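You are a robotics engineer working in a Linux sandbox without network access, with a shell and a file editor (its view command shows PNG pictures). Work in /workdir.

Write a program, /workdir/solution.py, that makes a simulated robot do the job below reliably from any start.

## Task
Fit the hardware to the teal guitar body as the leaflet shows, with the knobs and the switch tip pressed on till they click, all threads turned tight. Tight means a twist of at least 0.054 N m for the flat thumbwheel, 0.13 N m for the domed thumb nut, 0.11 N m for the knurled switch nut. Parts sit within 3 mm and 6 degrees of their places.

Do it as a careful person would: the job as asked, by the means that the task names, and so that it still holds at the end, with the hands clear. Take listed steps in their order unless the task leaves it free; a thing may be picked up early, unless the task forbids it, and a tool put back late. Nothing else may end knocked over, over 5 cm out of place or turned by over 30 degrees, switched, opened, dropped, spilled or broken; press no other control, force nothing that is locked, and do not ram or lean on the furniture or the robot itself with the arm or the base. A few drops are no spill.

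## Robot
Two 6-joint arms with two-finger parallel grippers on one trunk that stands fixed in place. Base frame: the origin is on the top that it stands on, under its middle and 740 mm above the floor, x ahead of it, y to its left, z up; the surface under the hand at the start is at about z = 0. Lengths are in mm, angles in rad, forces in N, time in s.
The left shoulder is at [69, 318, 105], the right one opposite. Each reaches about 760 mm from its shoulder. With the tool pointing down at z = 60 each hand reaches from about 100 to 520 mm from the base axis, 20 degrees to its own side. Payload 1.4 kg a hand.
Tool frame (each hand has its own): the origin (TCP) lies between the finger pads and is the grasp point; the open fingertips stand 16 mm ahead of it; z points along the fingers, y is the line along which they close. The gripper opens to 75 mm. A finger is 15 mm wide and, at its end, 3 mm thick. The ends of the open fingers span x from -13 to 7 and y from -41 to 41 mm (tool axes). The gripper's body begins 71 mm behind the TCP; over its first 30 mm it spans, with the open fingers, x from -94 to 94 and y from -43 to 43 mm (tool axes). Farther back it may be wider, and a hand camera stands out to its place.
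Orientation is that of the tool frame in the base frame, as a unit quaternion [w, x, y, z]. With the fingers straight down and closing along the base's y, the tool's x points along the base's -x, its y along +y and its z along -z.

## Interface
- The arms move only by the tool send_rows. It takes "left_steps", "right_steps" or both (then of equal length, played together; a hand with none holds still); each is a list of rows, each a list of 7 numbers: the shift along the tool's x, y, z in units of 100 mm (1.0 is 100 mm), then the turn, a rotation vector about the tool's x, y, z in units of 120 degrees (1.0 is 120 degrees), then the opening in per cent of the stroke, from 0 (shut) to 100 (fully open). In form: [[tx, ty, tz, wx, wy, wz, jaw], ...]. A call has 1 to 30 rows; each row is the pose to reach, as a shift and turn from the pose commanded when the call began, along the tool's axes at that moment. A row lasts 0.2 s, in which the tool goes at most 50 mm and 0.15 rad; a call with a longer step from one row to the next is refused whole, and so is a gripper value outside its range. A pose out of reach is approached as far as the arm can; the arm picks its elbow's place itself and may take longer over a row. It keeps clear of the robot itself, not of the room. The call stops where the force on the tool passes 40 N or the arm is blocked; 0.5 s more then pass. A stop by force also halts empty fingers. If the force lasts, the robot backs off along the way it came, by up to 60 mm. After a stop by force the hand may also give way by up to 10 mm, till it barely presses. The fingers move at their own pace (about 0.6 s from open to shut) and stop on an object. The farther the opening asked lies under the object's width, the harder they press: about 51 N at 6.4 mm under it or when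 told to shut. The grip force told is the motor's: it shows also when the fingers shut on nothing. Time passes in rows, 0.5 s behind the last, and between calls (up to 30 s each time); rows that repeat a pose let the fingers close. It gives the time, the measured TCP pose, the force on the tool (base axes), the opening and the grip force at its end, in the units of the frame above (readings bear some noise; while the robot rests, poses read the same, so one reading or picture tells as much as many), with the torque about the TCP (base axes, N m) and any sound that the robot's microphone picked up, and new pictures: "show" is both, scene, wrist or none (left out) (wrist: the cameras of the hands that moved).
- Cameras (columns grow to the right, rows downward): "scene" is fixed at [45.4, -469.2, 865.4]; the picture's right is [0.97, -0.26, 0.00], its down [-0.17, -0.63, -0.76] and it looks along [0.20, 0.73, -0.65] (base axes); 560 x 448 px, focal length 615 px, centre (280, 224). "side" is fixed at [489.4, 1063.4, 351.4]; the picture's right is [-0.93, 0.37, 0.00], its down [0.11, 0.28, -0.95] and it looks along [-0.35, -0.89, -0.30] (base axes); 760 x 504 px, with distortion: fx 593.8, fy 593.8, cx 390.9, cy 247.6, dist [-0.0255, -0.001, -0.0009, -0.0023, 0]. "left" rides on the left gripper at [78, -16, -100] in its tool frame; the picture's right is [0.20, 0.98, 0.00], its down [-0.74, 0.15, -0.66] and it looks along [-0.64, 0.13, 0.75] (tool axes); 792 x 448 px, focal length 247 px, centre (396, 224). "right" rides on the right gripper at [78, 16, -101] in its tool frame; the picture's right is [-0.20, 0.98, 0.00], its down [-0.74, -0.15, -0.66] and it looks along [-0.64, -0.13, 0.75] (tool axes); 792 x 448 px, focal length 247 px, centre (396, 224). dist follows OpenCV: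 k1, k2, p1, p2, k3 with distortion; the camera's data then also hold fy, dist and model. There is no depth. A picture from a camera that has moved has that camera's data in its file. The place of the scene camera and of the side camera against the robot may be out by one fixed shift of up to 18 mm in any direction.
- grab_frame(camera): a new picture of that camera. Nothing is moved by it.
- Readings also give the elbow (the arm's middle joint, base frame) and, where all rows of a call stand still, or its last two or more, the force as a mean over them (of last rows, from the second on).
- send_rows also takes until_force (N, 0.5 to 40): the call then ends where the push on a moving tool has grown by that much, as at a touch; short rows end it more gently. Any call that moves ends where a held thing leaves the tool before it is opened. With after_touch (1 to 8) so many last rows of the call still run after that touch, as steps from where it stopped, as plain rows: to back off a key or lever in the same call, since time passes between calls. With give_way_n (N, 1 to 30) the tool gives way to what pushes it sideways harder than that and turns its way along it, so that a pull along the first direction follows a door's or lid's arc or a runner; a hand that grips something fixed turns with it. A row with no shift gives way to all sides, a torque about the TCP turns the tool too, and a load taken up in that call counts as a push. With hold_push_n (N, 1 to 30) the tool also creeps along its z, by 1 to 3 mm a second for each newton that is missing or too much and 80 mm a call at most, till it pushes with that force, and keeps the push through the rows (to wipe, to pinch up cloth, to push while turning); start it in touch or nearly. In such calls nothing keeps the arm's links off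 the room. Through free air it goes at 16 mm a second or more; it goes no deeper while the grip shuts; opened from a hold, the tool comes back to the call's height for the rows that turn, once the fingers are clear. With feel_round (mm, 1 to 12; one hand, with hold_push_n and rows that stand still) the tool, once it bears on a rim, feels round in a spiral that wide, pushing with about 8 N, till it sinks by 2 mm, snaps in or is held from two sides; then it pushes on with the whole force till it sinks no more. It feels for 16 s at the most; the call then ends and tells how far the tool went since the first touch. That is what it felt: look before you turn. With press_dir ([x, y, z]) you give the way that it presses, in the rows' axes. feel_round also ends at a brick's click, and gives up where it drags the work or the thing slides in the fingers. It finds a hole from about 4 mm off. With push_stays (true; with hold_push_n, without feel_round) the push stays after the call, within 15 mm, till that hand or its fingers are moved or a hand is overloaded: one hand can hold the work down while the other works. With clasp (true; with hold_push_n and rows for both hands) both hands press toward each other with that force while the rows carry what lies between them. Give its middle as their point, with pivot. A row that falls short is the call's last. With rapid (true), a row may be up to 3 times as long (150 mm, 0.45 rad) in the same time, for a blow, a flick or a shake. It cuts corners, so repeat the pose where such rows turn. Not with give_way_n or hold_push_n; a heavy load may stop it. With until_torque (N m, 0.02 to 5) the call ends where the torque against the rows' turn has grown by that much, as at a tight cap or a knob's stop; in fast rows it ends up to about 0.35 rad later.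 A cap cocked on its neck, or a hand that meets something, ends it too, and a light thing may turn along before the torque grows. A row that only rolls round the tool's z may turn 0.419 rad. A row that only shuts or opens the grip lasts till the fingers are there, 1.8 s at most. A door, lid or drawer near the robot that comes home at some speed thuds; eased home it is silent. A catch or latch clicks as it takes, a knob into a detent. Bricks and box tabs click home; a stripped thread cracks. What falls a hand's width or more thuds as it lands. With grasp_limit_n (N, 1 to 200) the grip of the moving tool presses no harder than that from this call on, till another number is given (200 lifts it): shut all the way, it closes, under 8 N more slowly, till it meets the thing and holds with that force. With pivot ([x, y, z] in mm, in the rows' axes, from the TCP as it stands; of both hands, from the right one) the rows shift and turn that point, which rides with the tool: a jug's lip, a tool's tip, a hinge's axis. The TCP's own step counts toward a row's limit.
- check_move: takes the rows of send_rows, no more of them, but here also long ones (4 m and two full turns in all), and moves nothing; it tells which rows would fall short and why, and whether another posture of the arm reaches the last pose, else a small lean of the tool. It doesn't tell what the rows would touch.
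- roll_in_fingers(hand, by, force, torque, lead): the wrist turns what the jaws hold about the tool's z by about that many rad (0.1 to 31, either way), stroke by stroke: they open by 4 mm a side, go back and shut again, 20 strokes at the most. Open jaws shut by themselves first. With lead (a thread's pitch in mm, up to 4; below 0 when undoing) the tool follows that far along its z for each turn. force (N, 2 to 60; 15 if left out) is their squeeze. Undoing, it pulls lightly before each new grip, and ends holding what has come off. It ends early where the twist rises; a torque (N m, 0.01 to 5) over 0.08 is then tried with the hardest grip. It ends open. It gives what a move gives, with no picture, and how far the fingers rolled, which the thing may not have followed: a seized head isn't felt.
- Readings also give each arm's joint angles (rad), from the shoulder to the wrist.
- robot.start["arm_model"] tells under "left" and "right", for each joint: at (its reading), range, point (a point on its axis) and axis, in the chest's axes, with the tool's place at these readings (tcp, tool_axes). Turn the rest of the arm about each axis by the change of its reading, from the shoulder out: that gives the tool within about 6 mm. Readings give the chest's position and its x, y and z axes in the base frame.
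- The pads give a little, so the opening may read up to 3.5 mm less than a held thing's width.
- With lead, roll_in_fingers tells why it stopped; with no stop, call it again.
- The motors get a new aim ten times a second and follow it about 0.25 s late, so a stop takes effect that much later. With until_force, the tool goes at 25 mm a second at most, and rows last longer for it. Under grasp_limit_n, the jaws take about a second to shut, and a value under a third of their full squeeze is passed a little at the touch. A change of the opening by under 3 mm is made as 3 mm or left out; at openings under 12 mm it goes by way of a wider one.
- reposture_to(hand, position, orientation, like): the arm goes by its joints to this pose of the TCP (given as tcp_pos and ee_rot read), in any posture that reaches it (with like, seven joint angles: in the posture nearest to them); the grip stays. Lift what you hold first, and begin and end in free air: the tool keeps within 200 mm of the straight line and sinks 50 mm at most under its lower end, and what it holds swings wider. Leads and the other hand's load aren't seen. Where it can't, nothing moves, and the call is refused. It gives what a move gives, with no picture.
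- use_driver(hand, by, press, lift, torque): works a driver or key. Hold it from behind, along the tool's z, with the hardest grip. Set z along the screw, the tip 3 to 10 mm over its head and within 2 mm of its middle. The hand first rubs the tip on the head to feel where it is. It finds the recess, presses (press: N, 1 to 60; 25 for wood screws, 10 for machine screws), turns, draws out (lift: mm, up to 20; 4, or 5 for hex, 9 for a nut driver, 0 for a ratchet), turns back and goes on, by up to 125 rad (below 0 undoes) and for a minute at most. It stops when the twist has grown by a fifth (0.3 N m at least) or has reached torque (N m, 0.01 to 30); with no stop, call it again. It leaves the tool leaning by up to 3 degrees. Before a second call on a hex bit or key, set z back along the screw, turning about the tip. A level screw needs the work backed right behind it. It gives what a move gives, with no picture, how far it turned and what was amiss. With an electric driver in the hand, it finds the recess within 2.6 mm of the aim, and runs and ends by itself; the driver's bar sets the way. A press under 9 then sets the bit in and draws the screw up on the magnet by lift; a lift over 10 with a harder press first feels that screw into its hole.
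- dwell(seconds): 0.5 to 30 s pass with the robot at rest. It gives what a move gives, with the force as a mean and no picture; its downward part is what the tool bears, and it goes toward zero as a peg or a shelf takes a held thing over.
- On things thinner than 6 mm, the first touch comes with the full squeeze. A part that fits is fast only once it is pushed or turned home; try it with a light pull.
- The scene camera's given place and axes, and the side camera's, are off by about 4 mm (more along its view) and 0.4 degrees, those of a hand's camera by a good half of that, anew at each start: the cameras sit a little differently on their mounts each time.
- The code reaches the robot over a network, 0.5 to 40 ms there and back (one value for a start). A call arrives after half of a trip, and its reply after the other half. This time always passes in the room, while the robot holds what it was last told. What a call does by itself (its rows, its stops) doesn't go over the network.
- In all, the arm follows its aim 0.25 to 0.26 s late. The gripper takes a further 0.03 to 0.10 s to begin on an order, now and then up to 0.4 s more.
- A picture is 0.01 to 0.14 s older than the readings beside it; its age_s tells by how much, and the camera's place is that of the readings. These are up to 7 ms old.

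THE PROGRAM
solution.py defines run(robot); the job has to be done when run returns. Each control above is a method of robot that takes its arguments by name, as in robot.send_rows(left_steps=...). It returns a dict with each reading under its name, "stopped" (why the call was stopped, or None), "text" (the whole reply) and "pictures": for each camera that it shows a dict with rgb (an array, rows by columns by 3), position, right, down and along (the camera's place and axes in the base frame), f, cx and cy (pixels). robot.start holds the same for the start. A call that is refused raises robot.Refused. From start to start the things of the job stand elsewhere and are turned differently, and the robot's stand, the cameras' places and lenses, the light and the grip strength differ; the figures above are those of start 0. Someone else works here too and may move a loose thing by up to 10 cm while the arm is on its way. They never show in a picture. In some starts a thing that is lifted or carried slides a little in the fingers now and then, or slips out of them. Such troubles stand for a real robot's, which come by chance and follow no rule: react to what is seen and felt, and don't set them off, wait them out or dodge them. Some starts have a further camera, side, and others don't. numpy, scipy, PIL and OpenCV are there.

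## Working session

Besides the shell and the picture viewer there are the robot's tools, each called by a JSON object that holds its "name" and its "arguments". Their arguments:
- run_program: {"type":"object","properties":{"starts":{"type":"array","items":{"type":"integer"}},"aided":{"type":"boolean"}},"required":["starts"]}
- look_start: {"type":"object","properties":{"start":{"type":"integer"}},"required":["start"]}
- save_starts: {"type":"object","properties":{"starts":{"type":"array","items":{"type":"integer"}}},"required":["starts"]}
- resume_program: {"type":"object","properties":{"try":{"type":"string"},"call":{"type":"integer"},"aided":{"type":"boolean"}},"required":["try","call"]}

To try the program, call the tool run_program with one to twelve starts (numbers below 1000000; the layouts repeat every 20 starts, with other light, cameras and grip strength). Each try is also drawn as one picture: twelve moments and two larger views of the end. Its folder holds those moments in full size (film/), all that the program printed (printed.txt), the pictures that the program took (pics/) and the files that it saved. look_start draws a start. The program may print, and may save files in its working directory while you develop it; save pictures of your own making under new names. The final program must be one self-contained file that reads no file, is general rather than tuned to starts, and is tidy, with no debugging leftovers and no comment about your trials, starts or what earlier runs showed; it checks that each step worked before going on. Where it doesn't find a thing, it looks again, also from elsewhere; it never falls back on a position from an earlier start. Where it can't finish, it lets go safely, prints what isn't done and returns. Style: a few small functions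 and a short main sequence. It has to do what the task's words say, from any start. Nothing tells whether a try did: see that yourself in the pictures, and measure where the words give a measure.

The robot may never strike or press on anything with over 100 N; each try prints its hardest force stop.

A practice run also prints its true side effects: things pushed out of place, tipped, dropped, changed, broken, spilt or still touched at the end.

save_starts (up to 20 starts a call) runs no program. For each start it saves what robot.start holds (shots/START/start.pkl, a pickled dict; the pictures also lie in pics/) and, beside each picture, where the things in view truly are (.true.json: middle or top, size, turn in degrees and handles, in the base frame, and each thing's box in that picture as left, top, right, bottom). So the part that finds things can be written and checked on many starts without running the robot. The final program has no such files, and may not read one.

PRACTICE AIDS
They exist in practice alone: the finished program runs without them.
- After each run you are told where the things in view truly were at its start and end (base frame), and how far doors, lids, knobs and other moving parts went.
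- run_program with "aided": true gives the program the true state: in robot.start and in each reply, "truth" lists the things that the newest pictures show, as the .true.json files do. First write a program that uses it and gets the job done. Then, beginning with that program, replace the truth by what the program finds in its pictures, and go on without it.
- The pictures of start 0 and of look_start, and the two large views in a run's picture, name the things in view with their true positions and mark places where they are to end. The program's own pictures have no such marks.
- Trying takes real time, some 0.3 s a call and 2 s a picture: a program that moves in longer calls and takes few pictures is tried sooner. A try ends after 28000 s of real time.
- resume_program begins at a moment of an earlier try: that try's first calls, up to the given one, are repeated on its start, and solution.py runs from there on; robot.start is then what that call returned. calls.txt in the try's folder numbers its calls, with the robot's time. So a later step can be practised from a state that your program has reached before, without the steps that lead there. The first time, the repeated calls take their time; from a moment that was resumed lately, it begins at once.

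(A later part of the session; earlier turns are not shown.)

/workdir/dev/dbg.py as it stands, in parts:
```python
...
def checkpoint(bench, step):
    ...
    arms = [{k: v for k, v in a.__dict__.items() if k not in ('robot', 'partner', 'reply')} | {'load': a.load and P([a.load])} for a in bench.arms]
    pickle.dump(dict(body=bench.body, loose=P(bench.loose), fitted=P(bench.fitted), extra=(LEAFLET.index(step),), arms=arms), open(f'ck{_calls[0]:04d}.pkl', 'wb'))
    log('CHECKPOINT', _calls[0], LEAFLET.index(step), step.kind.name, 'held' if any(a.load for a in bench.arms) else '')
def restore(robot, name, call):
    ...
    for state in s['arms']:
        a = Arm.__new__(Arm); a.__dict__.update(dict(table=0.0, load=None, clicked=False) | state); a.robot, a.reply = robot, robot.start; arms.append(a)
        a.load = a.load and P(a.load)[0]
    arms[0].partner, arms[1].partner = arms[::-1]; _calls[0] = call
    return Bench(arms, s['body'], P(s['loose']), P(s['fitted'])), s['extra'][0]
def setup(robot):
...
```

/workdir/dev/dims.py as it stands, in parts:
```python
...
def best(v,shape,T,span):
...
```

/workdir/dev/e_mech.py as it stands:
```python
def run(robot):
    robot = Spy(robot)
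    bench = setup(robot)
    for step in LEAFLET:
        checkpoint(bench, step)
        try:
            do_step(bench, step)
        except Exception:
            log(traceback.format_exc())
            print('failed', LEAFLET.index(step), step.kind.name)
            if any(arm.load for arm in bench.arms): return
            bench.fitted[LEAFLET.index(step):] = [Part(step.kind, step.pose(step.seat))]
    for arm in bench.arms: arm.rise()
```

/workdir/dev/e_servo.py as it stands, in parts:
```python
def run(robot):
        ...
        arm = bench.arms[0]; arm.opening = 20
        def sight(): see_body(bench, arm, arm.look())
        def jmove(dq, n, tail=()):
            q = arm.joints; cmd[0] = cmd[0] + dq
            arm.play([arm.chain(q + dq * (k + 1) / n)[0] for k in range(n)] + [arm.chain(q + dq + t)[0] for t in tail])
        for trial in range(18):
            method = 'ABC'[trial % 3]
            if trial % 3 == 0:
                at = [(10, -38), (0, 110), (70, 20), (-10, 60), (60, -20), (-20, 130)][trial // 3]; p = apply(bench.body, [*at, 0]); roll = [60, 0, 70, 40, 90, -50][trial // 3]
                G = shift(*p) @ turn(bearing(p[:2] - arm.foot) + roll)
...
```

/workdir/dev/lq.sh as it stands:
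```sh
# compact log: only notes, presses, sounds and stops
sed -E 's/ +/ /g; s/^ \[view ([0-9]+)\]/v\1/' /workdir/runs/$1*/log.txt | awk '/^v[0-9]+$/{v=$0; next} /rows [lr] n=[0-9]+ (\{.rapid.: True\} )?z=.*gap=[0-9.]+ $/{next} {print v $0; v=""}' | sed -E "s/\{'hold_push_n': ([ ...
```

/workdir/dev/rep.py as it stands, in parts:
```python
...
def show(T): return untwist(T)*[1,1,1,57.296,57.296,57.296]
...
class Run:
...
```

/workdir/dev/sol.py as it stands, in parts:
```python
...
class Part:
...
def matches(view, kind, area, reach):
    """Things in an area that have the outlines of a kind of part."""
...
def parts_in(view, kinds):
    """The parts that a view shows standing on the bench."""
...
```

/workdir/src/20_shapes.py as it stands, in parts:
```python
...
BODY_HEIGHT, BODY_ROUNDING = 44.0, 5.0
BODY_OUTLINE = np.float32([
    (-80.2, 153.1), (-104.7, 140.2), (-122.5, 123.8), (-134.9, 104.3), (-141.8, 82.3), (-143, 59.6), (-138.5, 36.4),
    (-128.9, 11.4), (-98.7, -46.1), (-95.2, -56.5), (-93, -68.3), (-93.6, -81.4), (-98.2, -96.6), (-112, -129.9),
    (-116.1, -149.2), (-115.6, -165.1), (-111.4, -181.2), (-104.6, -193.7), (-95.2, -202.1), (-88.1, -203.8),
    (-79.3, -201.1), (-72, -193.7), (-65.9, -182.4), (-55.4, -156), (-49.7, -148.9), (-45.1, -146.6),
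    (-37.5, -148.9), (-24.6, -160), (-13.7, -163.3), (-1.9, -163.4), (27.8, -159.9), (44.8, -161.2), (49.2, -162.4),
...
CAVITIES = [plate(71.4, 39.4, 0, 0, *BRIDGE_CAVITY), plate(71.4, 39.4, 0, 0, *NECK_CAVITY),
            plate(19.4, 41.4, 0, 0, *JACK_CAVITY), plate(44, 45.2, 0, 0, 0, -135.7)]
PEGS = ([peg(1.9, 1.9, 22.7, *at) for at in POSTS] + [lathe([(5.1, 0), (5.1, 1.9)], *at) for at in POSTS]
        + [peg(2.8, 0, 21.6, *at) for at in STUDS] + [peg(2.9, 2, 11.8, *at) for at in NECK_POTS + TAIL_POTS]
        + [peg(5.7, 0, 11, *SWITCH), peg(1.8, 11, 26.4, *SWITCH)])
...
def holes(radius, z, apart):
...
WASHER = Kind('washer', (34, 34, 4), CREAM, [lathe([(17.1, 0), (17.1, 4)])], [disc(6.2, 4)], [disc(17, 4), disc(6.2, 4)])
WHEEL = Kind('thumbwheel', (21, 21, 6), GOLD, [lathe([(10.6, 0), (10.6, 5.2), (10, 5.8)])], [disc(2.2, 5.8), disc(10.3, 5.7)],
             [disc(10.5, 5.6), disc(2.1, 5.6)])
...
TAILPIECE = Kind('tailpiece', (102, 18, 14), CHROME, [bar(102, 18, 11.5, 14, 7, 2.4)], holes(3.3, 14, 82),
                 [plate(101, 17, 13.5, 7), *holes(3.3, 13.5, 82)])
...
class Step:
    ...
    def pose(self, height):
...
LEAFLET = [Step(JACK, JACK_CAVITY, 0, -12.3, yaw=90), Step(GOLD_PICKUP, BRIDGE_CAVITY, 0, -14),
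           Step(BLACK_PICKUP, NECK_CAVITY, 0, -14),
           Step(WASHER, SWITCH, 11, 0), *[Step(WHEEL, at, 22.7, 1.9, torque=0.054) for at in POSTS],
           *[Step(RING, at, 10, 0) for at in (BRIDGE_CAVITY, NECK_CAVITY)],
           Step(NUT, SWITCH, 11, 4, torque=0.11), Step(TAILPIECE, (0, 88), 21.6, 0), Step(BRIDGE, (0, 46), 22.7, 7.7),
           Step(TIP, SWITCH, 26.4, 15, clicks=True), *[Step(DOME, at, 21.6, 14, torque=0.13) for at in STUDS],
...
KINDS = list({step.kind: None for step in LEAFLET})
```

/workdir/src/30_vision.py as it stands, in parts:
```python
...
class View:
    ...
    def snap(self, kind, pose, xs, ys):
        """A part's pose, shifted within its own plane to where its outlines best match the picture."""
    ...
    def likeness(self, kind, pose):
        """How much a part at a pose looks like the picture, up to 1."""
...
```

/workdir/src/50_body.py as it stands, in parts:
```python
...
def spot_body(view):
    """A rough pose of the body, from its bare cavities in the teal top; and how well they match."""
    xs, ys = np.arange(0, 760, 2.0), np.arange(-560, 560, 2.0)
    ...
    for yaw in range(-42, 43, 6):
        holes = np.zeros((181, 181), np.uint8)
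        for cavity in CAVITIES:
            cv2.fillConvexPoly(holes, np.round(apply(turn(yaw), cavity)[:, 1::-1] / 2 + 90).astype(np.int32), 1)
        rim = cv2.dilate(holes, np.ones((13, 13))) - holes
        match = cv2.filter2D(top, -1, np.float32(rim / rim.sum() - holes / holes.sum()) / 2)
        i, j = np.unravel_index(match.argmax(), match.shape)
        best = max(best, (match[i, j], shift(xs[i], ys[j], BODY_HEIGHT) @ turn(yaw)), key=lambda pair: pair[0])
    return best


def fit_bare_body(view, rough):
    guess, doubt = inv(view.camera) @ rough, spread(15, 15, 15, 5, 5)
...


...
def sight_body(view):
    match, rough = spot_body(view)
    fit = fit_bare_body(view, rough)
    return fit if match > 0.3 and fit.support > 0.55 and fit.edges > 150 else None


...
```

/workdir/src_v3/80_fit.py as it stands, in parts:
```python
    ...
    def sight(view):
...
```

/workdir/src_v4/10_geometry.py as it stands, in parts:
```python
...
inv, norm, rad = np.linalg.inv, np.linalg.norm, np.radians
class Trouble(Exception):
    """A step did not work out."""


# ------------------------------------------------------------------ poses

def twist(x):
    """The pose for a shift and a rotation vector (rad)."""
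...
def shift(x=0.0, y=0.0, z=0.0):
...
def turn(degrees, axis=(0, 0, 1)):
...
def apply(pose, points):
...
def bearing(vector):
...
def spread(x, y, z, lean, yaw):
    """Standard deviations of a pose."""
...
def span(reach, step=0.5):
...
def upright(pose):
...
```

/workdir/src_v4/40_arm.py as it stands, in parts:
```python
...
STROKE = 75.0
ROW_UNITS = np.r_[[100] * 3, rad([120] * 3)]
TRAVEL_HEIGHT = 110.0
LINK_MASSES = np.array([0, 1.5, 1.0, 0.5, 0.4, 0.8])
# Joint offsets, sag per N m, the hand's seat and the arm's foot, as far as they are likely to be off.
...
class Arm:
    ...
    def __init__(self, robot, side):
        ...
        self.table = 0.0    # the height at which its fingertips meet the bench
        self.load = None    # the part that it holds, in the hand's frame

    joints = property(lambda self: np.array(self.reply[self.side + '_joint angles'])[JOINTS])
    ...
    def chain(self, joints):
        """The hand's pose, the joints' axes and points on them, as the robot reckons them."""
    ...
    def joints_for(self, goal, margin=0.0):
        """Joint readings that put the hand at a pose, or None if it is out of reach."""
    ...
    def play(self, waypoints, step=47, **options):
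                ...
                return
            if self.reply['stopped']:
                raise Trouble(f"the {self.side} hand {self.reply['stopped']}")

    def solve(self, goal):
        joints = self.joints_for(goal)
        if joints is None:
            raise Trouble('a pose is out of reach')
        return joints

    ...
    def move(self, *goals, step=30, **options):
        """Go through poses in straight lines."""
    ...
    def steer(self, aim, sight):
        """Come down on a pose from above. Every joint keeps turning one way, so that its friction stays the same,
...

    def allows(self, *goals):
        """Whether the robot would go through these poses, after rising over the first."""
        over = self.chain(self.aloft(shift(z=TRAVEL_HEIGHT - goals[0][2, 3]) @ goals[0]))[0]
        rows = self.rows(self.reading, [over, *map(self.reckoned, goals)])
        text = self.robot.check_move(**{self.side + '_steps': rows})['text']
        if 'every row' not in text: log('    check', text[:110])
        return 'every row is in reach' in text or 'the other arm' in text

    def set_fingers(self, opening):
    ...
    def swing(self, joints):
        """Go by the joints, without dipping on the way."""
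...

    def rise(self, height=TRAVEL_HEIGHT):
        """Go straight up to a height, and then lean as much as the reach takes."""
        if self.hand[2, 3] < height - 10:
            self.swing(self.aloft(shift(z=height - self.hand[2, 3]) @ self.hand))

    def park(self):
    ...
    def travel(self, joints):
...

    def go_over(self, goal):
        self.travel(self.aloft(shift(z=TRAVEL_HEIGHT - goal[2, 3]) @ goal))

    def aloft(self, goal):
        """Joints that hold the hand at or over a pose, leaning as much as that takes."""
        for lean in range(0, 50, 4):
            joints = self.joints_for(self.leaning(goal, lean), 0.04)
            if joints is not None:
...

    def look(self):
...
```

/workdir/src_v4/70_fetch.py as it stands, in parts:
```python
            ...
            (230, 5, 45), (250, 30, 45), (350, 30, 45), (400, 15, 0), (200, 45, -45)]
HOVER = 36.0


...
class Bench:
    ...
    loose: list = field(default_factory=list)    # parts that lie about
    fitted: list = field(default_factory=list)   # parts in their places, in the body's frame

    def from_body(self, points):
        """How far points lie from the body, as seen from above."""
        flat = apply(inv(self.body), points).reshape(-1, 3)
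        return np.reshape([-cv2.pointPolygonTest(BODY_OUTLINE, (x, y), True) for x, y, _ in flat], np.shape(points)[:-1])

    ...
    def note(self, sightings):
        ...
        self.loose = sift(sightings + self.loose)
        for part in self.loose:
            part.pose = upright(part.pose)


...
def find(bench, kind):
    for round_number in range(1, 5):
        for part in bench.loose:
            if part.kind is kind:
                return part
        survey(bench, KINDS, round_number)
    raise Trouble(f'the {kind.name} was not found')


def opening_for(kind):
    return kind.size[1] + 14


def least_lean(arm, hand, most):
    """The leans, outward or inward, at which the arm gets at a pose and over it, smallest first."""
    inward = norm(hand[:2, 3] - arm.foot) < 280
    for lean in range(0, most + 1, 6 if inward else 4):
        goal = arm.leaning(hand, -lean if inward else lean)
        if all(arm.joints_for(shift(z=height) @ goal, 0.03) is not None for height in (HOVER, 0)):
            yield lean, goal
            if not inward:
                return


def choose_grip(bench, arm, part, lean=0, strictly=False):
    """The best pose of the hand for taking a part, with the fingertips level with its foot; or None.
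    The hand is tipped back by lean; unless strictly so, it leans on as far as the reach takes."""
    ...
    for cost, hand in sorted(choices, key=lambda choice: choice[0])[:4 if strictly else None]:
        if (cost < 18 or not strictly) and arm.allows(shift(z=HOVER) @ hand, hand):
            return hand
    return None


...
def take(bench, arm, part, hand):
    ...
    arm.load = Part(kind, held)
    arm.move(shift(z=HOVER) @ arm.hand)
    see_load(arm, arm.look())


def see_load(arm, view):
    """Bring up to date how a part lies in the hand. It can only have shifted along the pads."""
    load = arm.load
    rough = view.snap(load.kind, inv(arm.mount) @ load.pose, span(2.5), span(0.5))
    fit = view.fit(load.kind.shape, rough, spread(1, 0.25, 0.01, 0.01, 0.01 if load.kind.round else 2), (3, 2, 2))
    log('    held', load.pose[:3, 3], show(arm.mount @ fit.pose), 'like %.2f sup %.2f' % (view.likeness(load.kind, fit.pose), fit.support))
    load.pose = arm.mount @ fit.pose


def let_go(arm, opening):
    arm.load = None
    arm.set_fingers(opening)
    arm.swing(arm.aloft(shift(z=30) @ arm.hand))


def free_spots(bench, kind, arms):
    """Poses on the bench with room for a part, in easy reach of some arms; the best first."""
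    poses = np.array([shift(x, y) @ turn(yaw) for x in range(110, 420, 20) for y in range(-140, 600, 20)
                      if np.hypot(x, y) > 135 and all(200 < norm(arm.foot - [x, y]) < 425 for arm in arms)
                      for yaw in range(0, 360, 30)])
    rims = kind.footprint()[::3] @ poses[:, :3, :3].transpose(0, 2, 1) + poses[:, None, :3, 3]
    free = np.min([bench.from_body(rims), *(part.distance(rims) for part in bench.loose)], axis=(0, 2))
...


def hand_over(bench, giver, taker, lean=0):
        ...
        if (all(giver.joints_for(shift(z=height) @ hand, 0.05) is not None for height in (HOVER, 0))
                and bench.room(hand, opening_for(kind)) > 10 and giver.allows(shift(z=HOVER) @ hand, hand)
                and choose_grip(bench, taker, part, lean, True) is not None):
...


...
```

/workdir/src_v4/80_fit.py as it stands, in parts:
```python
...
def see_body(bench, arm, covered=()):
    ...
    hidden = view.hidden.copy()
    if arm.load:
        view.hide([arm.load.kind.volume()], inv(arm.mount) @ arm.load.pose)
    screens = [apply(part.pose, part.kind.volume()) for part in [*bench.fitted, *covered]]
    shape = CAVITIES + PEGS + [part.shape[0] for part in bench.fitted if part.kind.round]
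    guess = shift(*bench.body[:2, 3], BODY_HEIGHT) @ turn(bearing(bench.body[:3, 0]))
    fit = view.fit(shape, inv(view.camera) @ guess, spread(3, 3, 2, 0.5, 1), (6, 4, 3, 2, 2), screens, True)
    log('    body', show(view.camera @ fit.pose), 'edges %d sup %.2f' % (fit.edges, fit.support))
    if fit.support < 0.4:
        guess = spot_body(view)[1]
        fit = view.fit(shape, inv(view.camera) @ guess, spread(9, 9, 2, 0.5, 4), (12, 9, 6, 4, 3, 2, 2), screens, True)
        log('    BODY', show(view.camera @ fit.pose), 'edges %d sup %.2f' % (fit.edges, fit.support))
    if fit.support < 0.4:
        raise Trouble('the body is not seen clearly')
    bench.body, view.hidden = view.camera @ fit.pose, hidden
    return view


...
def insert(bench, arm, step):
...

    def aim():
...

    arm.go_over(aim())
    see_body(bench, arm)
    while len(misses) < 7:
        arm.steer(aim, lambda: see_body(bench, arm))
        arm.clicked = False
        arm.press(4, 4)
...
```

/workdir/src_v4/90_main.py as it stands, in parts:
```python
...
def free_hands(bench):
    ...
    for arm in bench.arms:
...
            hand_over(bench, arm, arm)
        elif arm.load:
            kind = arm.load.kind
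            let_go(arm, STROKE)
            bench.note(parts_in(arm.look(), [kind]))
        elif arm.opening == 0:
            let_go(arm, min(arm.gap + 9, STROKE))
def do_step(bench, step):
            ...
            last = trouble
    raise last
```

```bash
cd /workdir && python3 - <<'E'
def sub(p,*pairs):
    s=open(p).read()
    for a,b in pairs:
        assert s.count(a)==1,(p,a,s.count(a))
        s=s.replace(a,b)
    open(p,'w').write(s)
sub('src/40_arm.py',
("""        self.load = None    # the part that it holds, in the hand's frame
""","""        self.berth = 12.0   # how far it keeps its hand from where it would meet its own foot
        self.load = None    # the part that it holds, in the hand's frame
"""),
("""            if self.reply['stopped']:
                raise Trouble(f"the {self.side} hand {self.reply['stopped']}")
""","""            if self.reply['stopped']:
                raise Trouble(f"the {self.side} hand {self.reply['stopped']}")
            if 'would meet' in self.reply['text']:
                self.berth += 6
                raise Trouble(f'the robot is in the way of its {self.side} hand')
"""),
("""        joints = self.joints_for(goal)
        if joints is None:
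            raise""","""        joints = self.joints_for(goal, -0.2)
        if joints is None:
            raise"""),
("""    def allows(self, *goals):
        \"\"\"Whether the robot would go through these poses, after rising over the first.\"\"\"
        over = self.chain(self.aloft(shift(z=TRAVEL_HEIGHT - goals[0][2, 3]) @ goals[0]))[0]
        rows = self.rows(self.reading, [over, *map(self.reckoned, goals)])
        text = self.robot.check_move(**{self.side + '_steps': rows})['text']
""","""    def allows(self, goal):
        \"\"\"Whether the robot would come down on a pose, and on one a little nearer to the arm's foot.\"\"\"
        nearer = shift(*(self.foot - goal[:2, 3]) * self.berth / norm(self.foot - goal[:2, 3])) @ goal
        try:
            route = [*np.linspace(self.over(self.hand), self.over(goal), 6),
                     *(self.solve(shift(z=height) @ pose) for pose, height in
                       ((goal, HOVER), (goal, 0), (nearer, 0), (nearer, HOVER)))]
            rows = self.rows(self.reading, [self.chain(joints)[0] for joints in route])
            text = self.robot.check_move(**{self.side + '_steps': rows})['text']
        except (Trouble, self.robot.Refused):
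            return False
"""),
("""    def rise(self, height=TRAVEL_HEIGHT):
        \"\"\"Go straight up to a height, and then lean as much as the reach takes.\"\"\"
        if self.hand[2, 3] < height - 10:
            self.swing(self.aloft(shift(z=height - self.hand[2, 3]) @ self.hand))
""","""    def lift(self, height):
        self.swing(self.aloft(shift(z=height) @ self.hand))

    def rise(self):
        if self.hand[2, 3] < HOVER - 10:
            self.lift(HOVER - self.hand[2, 3])
        if self.hand[2, 3] < TRAVEL_HEIGHT - 10:
            self.swing(self.over(self.hand))
"""),
("""    def go_over(self, goal):
        self.travel(self.aloft(shift(z=TRAVEL_HEIGHT - goal[2, 3]) @ goal))
""","""    def over(self, goal):
        \"\"\"Joints for travelling over a pose, or beside it if it is close to the arm's foot.\"\"\"
        out = goal[:2, 3] - self.foot
        return self.aloft(shift(*out * max(0, 200 / norm(out) - 1), TRAVEL_HEIGHT - goal[2, 3]) @ goal)

    def go_over(self, goal):
        self.travel(self.over(goal))
"""),
("""        for lean in range(0, 50, 4):
""","""        for lean in [*range(0, 50, 4), *range(-4, -30, -4)]:
"""),
("TRAVEL_HEIGHT = 110.0\n","TRAVEL_HEIGHT, HOVER = 110.0, 36.0\n"))
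sub('src/70_fetch.py',
("HOVER = 36.0\n",""),
("""    fitted: list = field(default_factory=list)   # parts in their places, in the body's frame
""","""    fitted: list = field(default_factory=list)   # parts in their places, in the body's frame
    ground: list = field(default_factory=list)   # points that are known to be on the bench
"""),
("""        for part in self.loose:
            part.pose = upright(part.pose)
""","""        self.ground += [part.place for part in self.loose if part.score > 0.85]
        for part in self.loose:
            part.pose = upright(part.pose)
"""),
("arm.allows(shift(z=HOVER) @ hand, hand):\n            return hand","arm.allows(hand):\n            return hand"),
("giver.allows(shift(z=HOVER) @ hand, hand)","giver.allows(hand)"),
("""    arm.move(shift(z=HOVER) @ arm.hand)
    see_load(arm, arm.look())
""","""    arm.lift(HOVER)
    arm.load.pose = see_load(arm, arm.look(), 2.2)
"""),
("""def see_load(arm, view):
    \"\"\"Bring up to date how a part lies in the hand. It can only have shifted along the pads.\"\"\"
    load = arm.load
    rough = view.snap(load.kind, inv(arm.mount) @ load.pose, span(2.5), span(0.5))
""","""def see_load(arm, view, tolerance=1.2):
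    \"\"\"How a part lies in the hand. It may have shifted along the pads, but by no more than a tolerance.\"\"\"
    load = arm.load
    rough = view.snap(load.kind, inv(arm.mount) @ load.pose, span(4), [0])
"""),
("""    load.pose = arm.mount @ fit.pose
""","""    pose = arm.mount @ fit.pose
    if view.likeness(load.kind, fit.pose) < 0.5 or norm(pose[:3, 3] - load.pose[:3, 3]) > tolerance:
        raise Trouble(f'the {load.kind.name} slid in the fingers')
    return pose
"""),
("    arm.swing(arm.aloft(shift(z=30) @ arm.hand))\n","    arm.lift(30)\n"),
("""    poses = np.array([shift(x, y) @ turn(yaw) for x in range(110, 420, 20) for y in range(-140, 600, 20)
                      if np.hypot(x, y) > 135 and all(200 < norm(arm.foot - [x, y]) < 425 for arm in arms)
                      for yaw in range(0, 360, 30)])
""","""    ground = cv2.convexHull(np.float32([*bench.ground, *bench.body_outline(), bench.arms[0].foot, (0, 0)]))
    poses = np.array([shift(x, y) @ turn(yaw) for x in range(110, 420, 20) for y in range(-140, 600, 20)
                      if np.hypot(x, y) > 135 and all(200 < norm(arm.foot - [x, y]) < 425 for arm in arms)
                      and cv2.pointPolygonTest(ground, (x, y), True) > kind.size[0] / 2 + 10
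                      for yaw in range(0, 360, 30)])
"""),
("""    def from_body(self, points):""","""    def body_outline(self):
        return apply(self.body, np.pad(BODY_OUTLINE, ((0, 0), (0, 1))))[:, :2]

    def from_body(self, points):"""),
("""[-cv2.pointPolygonTest(BODY_OUTLINE, (x, y), True) for x, y, _ in flat], np.shape(points)[:-1])""",
"""[-cv2.pointPolygonTest(BODY_OUTLINE, (x, y), True) - BODY_ROUNDING for x, y, _ in flat],
                          np.shape(points)[:-1])"""),
("""    for round_number in range(1, 5):
        for part in bench.loose:
            if part.kind is kind:
                return part
        survey(bench, KINDS, round_number)
    raise Trouble(f'the {kind.name} was not found')
""","""    for round_number in range(1, 5):
        for part in bench.loose:
            if part.kind is kind:
                return part
        if round_number < 4:
            survey(bench, KINDS, round_number)
    raise Lost(f'the {kind.name} was not found')


def find_dropped(bench, arm, kind):
    \"\"\"Look for a part that has left a hand, on the bench and on the body.\"\"\"
    spot, start = arm.hand[:2, 3], arm.hand
    for back, roll in ((0, 0), (60, 40), (60, -40)):
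        out = bearing(spot - arm.foot)
        arm.go_over(shift(*spot) @ turn(out + roll) @ shift(back))
        view = arm.look()
        seen = [part for level in (arm.table, BODY_HEIGHT) for part in matches(view, kind, shift(*spot, level), (110, 110))
                if (bench.from_body(part.pose[:3, 3]) < 0) == (level == BODY_HEIGHT) and part.score > 0.62
                and all(norm(apply(bench.body, other.pose[:3, 3])[:2] - part.place) > 8 for other in bench.fitted)
                and all(norm(other.place - part.place) > 12 for other in bench.loose)]
        log('    dropped', [(show(part.pose), part.score) for part in seen])
        if seen:
            part = max(seen, key=lambda part: part.score)
            return bench.loose.insert(0, Part(kind, upright(part.pose), part.score))
"""))
sub('src/10_geometry.py',('''    """A step did not work out."""
''','''    """A step did not work out."""


class Lost(Exception):
    """The job cannot be finished."""
'''))
sub('src/50_body.py',
("""        holes = np.zeros((181, 181), np.uint8)
        for cavity in CAVITIES:
            cv2.fillConvexPoly(holes, np.round(apply(turn(yaw), cavity)[:, 1::-1] / 2 + 90).astype(np.int32), 1)
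        rim = cv2.dilate(holes, np.ones((13, 13))) - holes
        match = cv2.filter2D(top, -1, np.float32(rim / rim.sum() - holes / holes.sum()) / 2)
""","""        outlines = [np.round(outline[:, :2] @ turn(yaw)[1::-1, :2].T / 2 + 145).astype(np.int32)
                    for outline in (BODY_OUTLINE, *CAVITIES)]
        inside = cv2.fillPoly(np.zeros((291, 291), np.uint8), outlines, 1)
        bands = cv2.dilate(inside, np.ones((15, 15))) - cv2.erode(inside, np.ones((15, 15)))
        match = cv2.filter2D(top, -1, np.float32(bands * (2.0 * inside - 1) / bands.sum()))
"""),
("from its bare cavities in the teal top","from the shape of its teal top"))
sub('src/80_fit.py',
("""    shape = CAVITIES + PEGS + [part.shape[0] for part in bench.fitted if part.kind.round]
    guess = shift(*bench.body[:2, 3], BODY_HEIGHT) @ turn(bearing(bench.body[:3, 0]))
    fit = view.fit(shape, inv(view.camera) @ guess, spread(3, 3, 2, 0.5, 1), (6, 4, 3, 2, 2), screens, True)
    log('    body', show(view.camera @ fit.pose), 'edges %d sup %.2f' % (fit.edges, fit.support))
    if fit.support < 0.4:
        guess = spot_body(view)[1]
        fit = view.fit(shape, inv(view.camera) @ guess, spread(9, 9, 2, 0.5, 4), (12, 9, 6, 4, 3, 2, 2), screens, True)
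        log('    BODY', show(view.camera @ fit.pose), 'edges %d sup %.2f' % (fit.edges, fit.support))
    if fit.support < 0.4:
        raise Trouble('the body is not seen clearly')
""","""    guess = shift(*bench.body[:2, 3], BODY_HEIGHT) @ turn(bearing(bench.body[:3, 0]))
    fit = view.fit(CAVITIES + PEGS, inv(view.camera) @ guess, spread(3, 3, 2, 1, 1), (8, 6, 4, 3, 2, 2), screens, True)
    log('    body', show(view.camera @ fit.pose), 'edges %d sup %.2f' % (fit.edges, fit.support))
    if fit.support < 0.5:
        fit = fit_body(view, spot_body(view)[1], screens)
        log('    BODY', show(view.camera @ fit.pose), 'edges %d sup %.2f' % (fit.edges, fit.support))
    if fit.support < 0.5 or fit.edges < 40:
        raise Trouble('the body is not seen clearly')
"""),
("""    arm.go_over(aim())
    see_body(bench, arm)
    while len(misses) < 7:
        arm.steer(aim, lambda: see_body(bench, arm))
""","""    def sight():
        see_load(arm, see_body(bench, arm))

    arm.go_over(aim())
    sight()
    while len(misses) < 7:
        arm.steer(aim, sight)
"""))
sub('src/50_body.py',
("""def fit_bare_body(view, rough):
    guess, doubt = inv(view.camera) @ rough, spread(15, 15, 15, 5, 5)
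    first = view.fit(CAVITIES, guess, doubt, (12, 9, 7, 5, 4), PEGS, of_body=True)
    return view.fit(CAVITIES + PEGS, guess, doubt, (4, 3, 3, 2, 2), of_body=True, start=first.pose)
""","""def fit_body(view, rough, screens=()):
    guess, doubt = inv(view.camera) @ rough, spread(15, 15, 15, 5, 5)
    first = view.fit(CAVITIES, guess, doubt, (12, 9, 7, 5, 4), [*PEGS, *screens], True)
    return view.fit(CAVITIES + PEGS, guess, doubt, (4, 3, 3, 2, 2), screens, True, first.pose)
"""),
("fit = fit_bare_body(view, rough)","fit = fit_body(view, rough)"))
sub('src/90_main.py',
("""        if arm.load and arm.gap > 3:
            hand_over(bench, arm, arm)
        elif arm.load:
            kind = arm.load.kind
            let_go(arm, STROKE)
            bench.note(parts_in(arm.look(), [kind]))
""","""        if arm.load:
            arm.set_fingers(0)
        if arm.load and arm.gap > arm.load.kind.size[1] - 6:
            hand_over(bench, arm, arm)
        elif arm.load:
            kind, arm.load, arm.opening = arm.load.kind, None, STROKE
            find_dropped(bench, arm, kind)
"""),
("    raise last","    raise Lost(last)"))
E
cd dev && python3 build.py && cat > t2.py <<'E'
from rep import *
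for name,ks in(('025_start43',[*range(1,14),37,100,150,189,199,247,270,293]),('025_start47',[*range(1,14),75,148,205,260]),('012_start21',range(1,14)),('011_start6',range(1,14))):
    R=Run(name);o=[]
    for k in ks:
        v=R.view(k);t=time.time();m,rough=spot_body(v);f=fit_body(v,rough);d=show(inv(R.body)@v.camera@f.pose)
        o.append('%.2f/%.2f/%d/%.0f'%(m,f.support,f.edges,norm(d[:3])))
    print(name,*o)
print(time.time()-t)
E
python3 t2.py
```

```text
025_start43 0.52/0.86/464/1 0.47/0.89/606/0 0.58/0.92/726/0 0.42/0.96/397/1 0.54/0.88/843/0 0.45/0.91/734/1 0.49/0.89/757/1 0.50/0.88/668/1 0.47/0.89/613/1 0.43/0.87/359/0 0.51/0.89/651/0 0.59/0.94/751/0 0.50/0.91/732/0 0.41/0.76/695/1 0.10/0.06/12/476 0.31/0.34/327/4 0.20/0.31/193/7 0.25/0.35/231/8 0.28/0.22/165/8 0.44/0.45/336/1 0.26/0.26/217/3
025_start47 0.33/0.88/236/6 0.62/0.86/741/1 0.57/0.89/676/0 0.59/0.88/607/1 0.53/0.96/436/0 0.66/0.90/851/1 0.57/0.91/756/1 0.49/0.92/713/1 0.57/0.83/664/1 0.50/0.84/623/1 0.56/0.83/476/0 0.62/0.88/638/1 0.65/0.88/629/0 0.36/0.63/409/0 0.51/0.59/538/1 0.36/0.33/235/4 0.43/0.35/305/3
012_start21 0.38/0.87/286/0 0.58/0.96/577/1 0.50/0.89/635/0 0.57/0.88/634/1 0.49/0.95/439/1 0.61/0.90/876/1 0.50/0.89/732/1 0.50/0.93/704/0 0.53/0.81/600/1 0.45/0.79/560/1 0.41/0.86/318/1 0.58/0.89/652/0 0.65/0.88/705/0
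011_start6 0.39/0.86/235/4 0.62/0.88/695/1 0.55/0.82/447/1 0.57/0.86/480/1 0.60/0.92/564/1 0.13/0.08/29/145 0.43/0.87/317/0 0.49/0.84/578/1 0.64/0.95/682/1 0.52/0.86/678/1 0.46/0.93/674/1 0.53/0.96/513/1 0.55/0.86/494/1
0.3152651786804199
```

```bash
cd /workdir && cat > dev/sub.py <<'E'
def sub(p,*pairs):
    p='/workdir/src/'+p if '/' not in p else p
    s=open(p).read()
    for a,b in pairs:
        assert s.count(a)==1,(p,a,s.count(a))
        s=s.replace(a,b)
    open(p,'w').write(s)
E
cd dev && python3 - <<'E'
from sub import sub
sub('50_body.py',("; and how well they match","" ),("    return best\n","    return best[1]\n"),
("""    match, rough = spot_body(view)
    fit = fit_body(view, rough)
    return fit if match > 0.3 and fit.support > 0.55 and fit.edges > 150 else None""","""    fit = fit_body(view, spot_body(view))
    return fit if fit.support > 0.6 and fit.edges > 200 else None"""))
sub('80_fit.py',("spot_body(view)[1]","spot_body(view)"))
sub('./e_mech.py',("if any(arm.load for arm in bench.arms): return","if any(arm.load for arm in bench.arms) or step.kind in (TAILPIECE, WHEEL, WASHER): return"))
sub('./dbg.py',("extra=(LEAFLET.index(step),),","ground=bench.ground, extra=(LEAFLET.index(step),),"),("P(s['fitted'])), s","P(s['fitted']), s.get('ground', [p[1][:2, 3] for p in s['loose']])), s"),("dict(table=0.0,","dict(table=0.0, berth=12.0,"))
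E
cat > sm.sh <<'E'
# summary of a run
bash /workdir/dev/lq.sh $1 > /tmp/$1.txt
python3 - /tmp/$1.txt <<'P'
import sys,re
L=open(sys.argv[1]).read().split('\n');out=[];last=None
for i,l in enumerate(L):
    if l.startswith('CHECKPOINT') and 'held' not in l: out.append('\n%d:%s'%(i+1,l[11:].strip()))
    elif 'TROUBLE' in l: out.append('[%d %s]'%(i+1,l[l.index('TROUBLE')+8:][:60]))
    elif l.startswith(' AT'):
        x=re.findall(r'-?\d+\.?\d*',l);out.append('AT(%.1f %.1f %.1f)'%tuple(map(float,x[2:5])))
    elif l.startswith(' pull'):
        x=re.findall(r'-?\d+\.?\d*',l);out.append('pull(%s>%s)'%(x[2],x[5]))
    elif l.startswith(' arm '): out.append(l[5]+l.split()[-1])
    elif l.startswith(' turned') and float(l.split()[1])<30: out.append('tight@%.0f'%float(l.split()[2]))
    elif l.startswith(' sits'):
        x=[float(t) for t in re.findall(r'-?\d+\.?\d*',l+L[i+1])];n=len(x)//2;out.append('sits %.2f@%.1f'%max(zip(x[:n],x[n:])))
    elif 'heard' in l: out.append(re.search(r'heard: *(\w+)',l).group(1))
    elif 'landed False' in l: out.append('noland')
    elif 'BODY' in l: out.append('BODY')
    elif 'dropped' in l: out.append(l[:100])
    elif 'Error' in l or 'Lost' in l: out.append(l[:100])
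    elif 'moved [' in l:
        x=[float(t) for t in re.findall(r'-?\d+\.?\d*',l[l.index('moved'):])];out.append('.' if x[0]**2+x[1]**2<100 else 'moved%.0f,%.0f'%(x[0],x[1]))
print(*out)
P
E
python3 build.py dbg.py e_mech.py
```

```text
(no output)
```

{"name": "run_program", "arguments": {"starts": [53,46]}}

```text
start 53: the program ran to its end; ended at 1001 s after 859 calls; force stops 0; side effects: none; picture: runs/026_start53/film.png
truly, at the start (base frame, mm): open black pickup middle [148.0, 227.0, 13.0], turned 12.0 degrees; cream pickup ring middle [377.0, 322.0, 4.0], turned -11.0 degrees; covered gold pickup middle [261.0, 321.0, 13.0], turned 0.0 degrees; cream pickup ring middle [474.0, 318.0, 4.0], turned -1.0 degrees; saddle bridge middle [476.0, 449.0, 7.0], turned -19.0 degrees; tailpiece middle [591.0, 473.0, 7.0], turned 10.0 degrees; jack plate middle [369.0, 520.0, 9.0], turned -85.0 degrees; cream switch washer middle [301.0, 425.0, 2.0], turned -92.0 degrees; flat thumbwheel middle [147.0, 397.0, 3.0], turned -101.0 degrees; domed thumb nut middle [261.0, 511.0, 7.0], turned -60.0 degrees; flat thumbwheel middle [178.0, 471.0, 3.0], turned -75.0 degrees; domed thumb nut middle [313.0, 367.0, 7.0], turned -75.0 degrees; black knob middle [423.0, 522.0, 8.0], turned -119.0 degrees; black knob middle [310.0, 503.0, 8.0], turned -104.0 degrees; orange knob middle [171.0, 319.0, 8.0], turned -87.0 degrees; orange knob middle [240.0, 419.0, 8.0], turned -100.0 degrees
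truly, at the end (base frame, mm): open black pickup middle [344.0, -10.0, 42.0], turned -90.0 degrees; cream pickup ring middle [345.0, 65.0, 47.0], turned -90.0 degrees; covered gold pickup middle [346.0, 66.0, 42.0], turned -90.0 degrees; cream pickup ring middle [344.0, -10.0, 47.0], turned -90.0 degrees; saddle bridge middle [476.0, 449.0, 7.0], turned -19.0 degrees; tailpiece middle [591.0, 473.0, 7.0], turned 10.0 degrees; jack plate middle [267.0, 33.0, 40.0], turned 89.0 degrees; cream switch washer middle [417.0, -26.0, 45.0], turned 98.0 degrees; flat thumbwheel middle [382.0, 111.0, 48.0], turned -85.0 degrees; domed thumb nut middle [261.0, 511.0, 7.0], turned -60.0 degrees; flat thumbwheel middle [308.0, 111.0, 48.0], turned -49.0 degrees; domed thumb nut middle [313.0, 367.0, 7.0], turned -75.0 degrees; black knob middle [423.0, 522.0, 8.0], turned -119.0 degrees; black knob middle [310.0, 503.0, 8.0], turned -104.0 degrees; orange knob middle [171.0, 319.0, 8.0], turned -87.0 degrees; orange knob middle [240.0, 419.0, 8.0], turned -100.0 degrees
failed 1 gold pickup
failed 9 tailpiece

start 46: the program crashed; ended at 1097 s after 957 calls; force stops 0; side effects: none; picture: runs/026_start46/film.png
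truly, at the start (base frame, mm): open black pickup middle [134.0, 38.0, 13.0], turned 11.0 degrees; cream pickup ring middle [382.0, 134.0, 4.0], turned -2.0 degrees; covered gold pickup middle [283.0, 89.0, 13.0], turned 14.0 degrees; cream pickup ring middle [456.0, 107.0, 4.0], turned 6.0 degrees; saddle bridge middle [423.0, 253.0, 7.0], turned 2.0 degrees; tailpiece middle [479.0, 303.0, 7.0], turned -15.0 degrees; jack plate middle [374.0, 326.0, 9.0], turned -106.0 degrees; cream switch washer middle [320.0, 164.0, 2.0], turned -96.0 degrees; flat thumbwheel middle [267.0, 346.0, 3.0], turned -105.0 degrees; domed thumb nut middle [385.0, 261.0, 7.0], turned -90.0 degrees; flat thumbwheel middle [270.0, 180.0, 3.0], turned -92.0 degrees; domed thumb nut middle [147.0, 215.0, 7.0], turned -120.0 degrees; black knob middle [245.0, 266.0, 8.0], turned -122.0 degrees; black knob middle [297.0, 296.0, 8.0], turned -70.0 degrees; orange knob middle [102.0, 135.0, 8.0], turned -68.0 degrees; orange knob middle [201.0, 192.0, 8.0], turned -74.0 degrees
truly, at the end (base frame, mm): open black pickup middle [351.0, -180.0, 42.0], turned -77.0 degrees; cream pickup ring middle [336.0, -106.0, 47.0], turned -78.0 degrees; covered gold pickup middle [335.0, -106.0, 42.0], turned -77.0 degrees; cream pickup ring middle [351.0, -181.0, 47.0], turned 102.0 degrees; saddle bridge middle [325.0, -60.0, 58.0], turned 103.0 degrees; tailpiece middle [315.0, -19.0, 50.0], turned -77.0 degrees; jack plate middle [266.0, -154.0, 40.0], turned 104.0 degrees; cream switch washer middle [425.0, -178.0, 45.0], turned 28.0 degrees; flat thumbwheel middle [288.0, -69.0, 48.0], turned -147.0 degrees; domed thumb nut middle [275.0, -29.0, 64.0], turned 88.0 degrees; flat thumbwheel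 middle [360.0, -52.0, 48.0], turned -161.0 degrees; domed thumb nut middle [147.0, 215.0, 7.0], turned -120.0 degrees; black knob middle [245.0, 266.0, 8.0], turned -122.0 degrees; black knob middle [297.0, 296.0, 8.0], turned -70.0 degrees; orange knob middle [102.0, 135.0, 8.0], turned -68.0 degrees; orange knob middle [201.0, 192.0, 8.0], turned -74.0 degrees
failed 12 domed nut
failed 13 domed nut
failed 14 orange knob
failed 15 orange knob
failed 16 black knob
failed 17 black knob
Traceback (most recent call last):
  File "solution.py", line 1443, in run
    for arm in bench.arms: arm.rise()
                           ~~~~~~~~^^
  File "solution.py", line 624, in rise
    self.swing(self.over(self.hand))
               ~~~~~~~~~^^^^^^^^^^^
  File "solution.py", line 641, in over
    return self.aloft(shift(*out * max(0, 200 / norm(out) - 1), TRAVEL_HEIGHT - goal[2, 3]) @ goal)
           ~~~~~~~~~~^^^^^^^^^^^^^^^^^^^^^^^^^^^^^^^^^^^^^^^^^^^^^^^^^^^^^^^^^^^^^^^^^^^^^^^^^^^^^^
  File "solution.py", line 652, in aloft
    raise Trouble('a pose is out of reach')
<run_path>.Trouble: a pose is out of reach
```

```bash
cd /workdir; bash dev/sm.sh 026_start53; bash dev/sm.sh 026_start46
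```

```text
33:52 0 jack plate l0 . AT(0.1 -0.1 0.9) AT(-0.1 0.2 0.8) AT(0.1 -1.0 0.8) AT(0.7 0.8 0.6) AT(-2.0 -0.2 0.8) AT(-1.0 1.1 0.7) AT(1.6 -0.4 1.0) [103 the jack plate does not go on] l0 . AT(-0.5 0.4 0.5) AT(0.3 0.7 0.6) AT(0.7 0.1 -8.6) sits 0.96@-11.5 
144:190 1 gold pickup l0 . AT(0.8 0.5 -6.6) sits 0.95@-10.6 [170 the gold pickup is not home] l0 sits 0.96@-11.3 [180 the gold pickup is not home] l0 sits 0.95@-11.2 [190 the gold pickup is not home] l0 sits 0.95@-11.2 [200 the gold pickup is not home] l0 sits 0.95@-11.2 [210 the gold pickup is not home] l0 sits 0.96@-11.0 [220 the gold pickup is not home]  raise Lost(last) <run_path>.Lost: the gold pickup is not home 
229:295 2 black pickup r0 . [240 the black pickup slid in the fingers] r0 . AT(-0.3 0.4 -7.8) sits 0.86@-12.6 
268:355 3 washer r0 . . AT(0.1 0.7 5.3) sits 0.86@0.8 
299:405 4 thumbwheel l0 . AT(-0.6 0.4 15.0) tight@1085 sits 0.78@2.0 
351:468 5 thumbwheel l0 . AT(-0.1 0.7 14.5) tight@1089 sits 0.76@1.9 
407:533 6 ring l0 . AT(-0.2 0.1 1.8) sits 0.94@1.3 
429:560 7 ring r0 . . [443 the robot is in the way of its right hand] r0 . AT(-0.9 0.7 3.0) sits 0.97@0.5 
480:645 8 switch nut r12.0 . . AT(0.0 1.0 10.0) pull(9.62>9.59) tight@2057 sits 0.84@5.0 
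562:758 9 tailpiece l0 [564 the tailpiece is no longer where it was] l0 [566 the tailpiece is no longer where it was] l0 [580 the tailpiece is no longer where it was] l0 [582 the tailpiece is no longer where it was] l0 [596 the tailpiece is no longer where it was] l0 [610 a pose is out of reach]  raise Lost(last) <run_path>.Lost: a pose is out of reach

36:54 0 jack plate r0 . . AT(0.7 0.8 0.2) AT(-0.3 0.4 -7.7) sits 0.96@-12.0 
81:119 1 gold pickup r0 . AT(0.4 -0.8 -7.7) sits 0.95@-12.8 
107:150 2 black pickup r0 . AT(-0.2 -0.5 -7.9) sits 0.87@-11.9 
133:181 3 washer r0 . . AT(-0.3 0.3 4.2) sits 0.86@0.5 
164:232 4 thumbwheel r0 . . AT(1.5 -0.4 23.2) AT(0.4 0.5 22.6) AT(-0.3 -0.6 15.6) tight@1105 sits 0.66@3.0 
242:336 5 thumbwheel r0 . . AT(-0.1 0.1 13.5) tight@1117 sits 0.78@2.5 
305:424 6 ring r0 . . AT(0.4 -1.0 1.6) sits 0.96@1.2 
335:473 7 ring r0 . . AT(-0.1 -0.9 3.0) sits 0.96@0.5 
367:523 8 switch nut r0 . . AT(-0.1 -0.1 9.7) pull(10.03>10.13) tight@2065 sits 0.87@5.3 
450:636 9 tailpiece r0 . . AT(0.7 -0.2 11.4) sits 0.88@1.9 
482:689 10 bridge r0 . . AT(0.4 0.6 15.7) sits 0.86@8.5 
513:739 11 switch tip r0 . AT(-0.2 0.5 22.3) snap sits 0.90@17.2 
542:770 12 domed nut r0 . . AT(-0.3 0.3 20.9) pull(21.22>27.34) [574 the domed nut slid in the fingers] r0 . AT(-0.8 -0.4 21.4) pull(20.22>20.28) BODY [642 the domed nut came off] r0 [644 a pose is out of reach] r0 [646 a pose is out of reach] r0 [648 a pose is out of reach] r0 [650 a pose is out of reach]  raise Lost(last) <run_path>.Lost: a pose is out of reach 
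659:915 13 domed nut r12.0 [665 a pose is out of reach] r12.0 [671 a pose is out of reach] r12.0 [677 a pose is out of reach] r12.0 [683 a pose is out of reach] r12.0 [689 a pose is out of reach] r12.0 [695 a pose is out of reach]  raise Lost(last) <run_path>.Lost: a pose is out of reach 
704:933 14 orange knob l0 [706 a pose is out of reach] l0 [708 a pose is out of reach] l0 [710 a pose is out of reach] l0 [712 a pose is out of reach] l0 [714 a pose is out of reach] l0 [716 a pose is out of reach]  raise Lost(last) <run_path>.Lost: a pose is out of reach 
725:939 15 orange knob l0 [727 a pose is out of reach] l0 [729 a pose is out of reach] l0 [731 a pose is out of reach] l0 [733 a pose is out of reach] l0 [735 a pose is out of reach] l0 [737 a pose is out of reach]  raise Lost(last) <run_path>.Lost: a pose is out of reach 
746:945 16 black knob l0 [748 a pose is out of reach] l0 [750 a pose is out of reach] l0 [752 a pose is out of reach] l0 [754 a pose is out of reach] l0 [756 a pose is out of reach] l0 [758 a pose is out of reach]  raise Lost(last) <run_path>.Lost: a pose is out of reach 
767:951 17 black knob l0 [769 a pose is out of reach] l0 [771 a pose is out of reach] l0 [773 a pose is out of reach] l0 [775 a pose is out of reach] l0 [777 a pose is out of reach] l0 [779 a pose is out of reach]  raise Lost(last) <run_path>.Lost: a pose is out of reach
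```

```bash
cd /workdir; sed -n '553,644p' /tmp/026_start46.txt | grep -vE "^ ?v[0-9]+ held| check" | sed -E 's/([0-9]\.[0-9])[0-9]+/\1/g' | cut -c1-118
```

```text
v188 part [130.0 51.6 7.3 0. 0. 30. ] like 0.6
 landed True [-0.4 1.4]
CHECKPOINT 805 12 domed nut held
 ease 0.2 60
v190 body [ 354.4 -144.8 44.9 0.3 0.0 -1.9] edges 201 sup 0.7
 held [ 0.8 -0.0 -0.0] [ 0.6 -0.0 -0.0 -0.0 0.1 0. ] like 0.6 sup 0.6
v191 body [ 354.9 -144.7 45.9 0.9 0.4 -1.1] edges 171 sup 0.6
 held [ 0.8 -0.0 -0.0] [ 0.7 -0.0 -0.0 -0.0 0.1 0. ] like 0.8 sup 0.9
v192 body [ 355.2 -144.7 45.8 0.9 0.2 -1.1 ] edges 172 sup 0.6
 held [ 0.8 -0.0 -0.0] [ 0.7 -0.0 -0.0 -0.0 0.1 0. ] like 0.8 sup 0.9
 off [ 0.1 -0.0 0.0 -0.0 0.2 0.2]
 #816 t=931.2 rows r n=4 push4 z=82.6 Fz=2.3 gap=16.5 
v193 body [ 354.9 -144.6 45.2 0.9 0.4 -1.0] edges 175 sup 0.6
 AT [0. 0.] [-0.2 0.3 20.9] in hand [-0.1 -0.3 -0. ]
 #818 t=934.9 rows r n=15 push3 z=79.7 Fz=4.6 gap=16.3 
v194 body [ 353.4 -144.1 44.3 0.2 0.0 -1.9] edges 188 sup 0.7
v195 body [ 353.5 -143.1 45.3 0.3 -0.0 -1.6] edges 193 sup 0.7
 pull [ 1.4 -1.6 21.2] [ 1.0 -2.5 27.3]
v196 body [ 353.2 -143.9 45.0 0.1 0.1 -1.5] edges 188 sup 0.7
 held [ 0.8 -0.0 -0.0] [-1.1 -0.0 -0.0 -0.0 0.1 0. ] like 0.6 sup 0.7
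TROUBLE the domed nut slid in the fingers
 #832 t=950.5 rows r n=6 push3 z=22.8 Fz=1.6 gap=16.3 
 arm right 0
v197 spot [ 145.4 -121.4 6.7 0.0 0.0 0.0] score 0.8 moved [-3.7 -2.0] 0
 #842 t=960.7 rows r n=5 push3 z=19.4 Fz=0.8 gap=32.4 
v198 part [ 146.4 -119.9 4.3 0. 0. 0. ] like 0.6
 landed True [-2.6 0.3]
CHECKPOINT 846 12 domed nut held
 ease 0.2 60
v200 body [ 354.1 -146.0 45.5 0.3 0.0 -1.8] edges 197 sup 0.7
 held [ 3.4 -0.0 -0.0] [ 3.3 -0.0 -0.0 -0.0 0.0 0. ] like 0.6 sup 0.8
v201 body [ 354.3 -145.6 45.2 0.3 0.2 -1.7] edges 192 sup 0.7
 held [ 3.4 -0.0 -0.0] [ 3.4 -0.0 -0.0 -0.0 0.0 0. ] like 0.8 sup 0.9
v202 body [ 355.2 -146.2 46. 0.9 0.3 -1.2 ] edges 183 sup 0.7
 held [ 3.4 -0.0 -0.0] [ 3.3 -0.0 -0.0 -0.0 0.0 -0. ] like 0.8 sup 0.9
 off [-0.8 0.4 -0.3 0.2 -0.0 0.3]
 #857 t=972.9 rows r n=4 push4 z=83.0 Fz=2.4 gap=16.6 
v203 body [ 354.9 -146.6 44.8 0.9 0.5 -1.0] edges 177 sup 0.7
 AT [0. 0.] [-0.7 -0.4 21.3] in hand [ 0.7 -0.4 -0.0]
 #859 t=976.6 rows r n=15 push3 z=78.5 Fz=4.8 gap=16.6 
v204 body [ 353.4 -144.8 44.9 0.1 -0.0 -1.7] edges 192 sup 0.7
v205 body [ 352.8 -145.7 45.4 0.1 0.1 -1.6] edges 190 sup 0.7
 pull [ 0.5 -0.3 20.2] [ 0.4 -0.3 20.2]
v206 body [ 352.7 -144.5 45.1 -0.0 0.3 -1.2] edges 175 sup 0.8
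 off [0.8 4.1 7.8]
 off [-0.4 -0.4 1.3]
 off [-0.5 0.6 -1.1]
 #869 t=991.4 rows r n=14 twist z=74.5 Fz=0.5 gap=16.6 
 turned 223.2 223.2 [-0.2, 0.2, 0.1] [ 1.6 -1.0 16.1 -6.3 -11.9 -66.3]
v207 body [ 353.5 -143.5 45.1 -0. 0.4 -1.1] edges 166 sup 0.7
 off [ 0.8 1.4 -0.5]
 #874 t=1001.9 rows r n=14 twist z=74.8 Fz=0.0 gap=16.3 
 turned 222.8 446.1 [-0.1, 0.0, 0.0] [ 4.2 -7.4 16.1 -7.2 -12.8 -66.6]
v208 body [ 354.2 -144.7 45.3 0.0 0.4 -1.4] edges 171 sup 0.8
 off [ 2.5 -1.7 -1.6]
 off [ 1.5 -0.9 -1.3]
 off [ 0.1 -0.3 0.0]
 #881 t=1013.5 rows r n=14 twist z=74.4 Fz=-0.2 gap=16.8 
 turned 222.4 668.5 [0.1, -0.0, 0.0] [ 0.8 -1.3 15.3 -6.8 -10.9 -66.3]
v209 body [ 354.0 -144.5 45.1 0.0 0.4 -1.4] edges 169 sup 0.7
 off [-0.7 -0.8 0.9]
 #886 t=1022.7 rows r n=14 twist z=75.1 Fz=0.1 gap=16.6 
 turned 222.0 890.5 [0.1, -0.1, 0.0] [ 0.8 0.3 16.4 -6.7 -11.4 -66.1]
v210 body [ 353.9 -143.6 45.4 0.1 0.3 -1.3] edges 166 sup 0.7
 off [ 0.5 -0.4 0.9]
 #891 t=1031.8 rows r n=14 twist z=75.5 Fz=1.6 gap=16.6 
 turned 222.2 1112.7 [0.0, -0.0, 0.0] [ 0.9 -1.0 16.5 -6.7 -11.3 -66.1]
v211 body [ 354.3 -144.8 44.8 0.0 0.3 -1.6] edges 167 sup 0.7
 off [ 1.4 -0.7 0.1]
 #896 t=1040.9 rows r n=14 twist z=74.6 Fz=0.8 gap=16.6 
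 turned 222.1 1334.9 [0.1, -0.2, 0.0] [ 0.2 -1.4 15.7 -6.9 -11.1 -65.9]
v212 body [ 353.5 -144.2 44.9 -0.0 0.4 -1.4] edges 177 sup 0.8
 off [-0.2 -1.7 0.1]
 #901 t=1050.4 rows r n=14 twist z=74.5 Fz=0.0 gap=16.6 
 turned 222.4 1557.4 [0.1, -0.0, 0.0] [ 0.9 -0.3 15.8 -6.6 -11.1 -66.2]
v213 body [ 353.7 -143.4 44.9 -0.2 0.4 -1.0] edges 164 sup 0.7
 off [-1.0 -0.2 -0.8]
 #906 t=1059.8 rows r n=14 twist z=74.6 Fz=-0.2 gap=16.3 
 turned 222.7 1780.1 [-0.1, 0.0, 0.0] [ 2.1 -2.5 16.5 -6.5 -11.7 -66.5]
v214 body [ 351.1 -141.8 44.4 1.3 0.9 -0.1] edges 47 sup 0.2
 BODY [ 349.5 -135.3 44.5 0.5 0.3 5.9] edges 170 sup 0.7
 off [-14.7 22.7 1.6]
 #910 t=1069.6 rows r n=18 z=75.3 Fz=2.5 gap=31.0 right hand out of reach, approached as far as the arm can: row 18 (r
 off [-5.1 21.4 0.6]
 #911 t=1071.9 rows r n=15 z=75.8 Fz=3.7 gap=30.9 right hand out of reach, approached as far as the arm can: row 9 (ro
 off [-2.1 19.3 0.4]
 #912 t=1073.8 rows r n=13 z=77.5 Fz=-1.1 gap=28.6 right hand out of reach, approached as far as the arm can: row 7 (r
TROUBLE the domed nut came off
 arm right 0
TROUBLE a pose is out of reach
```

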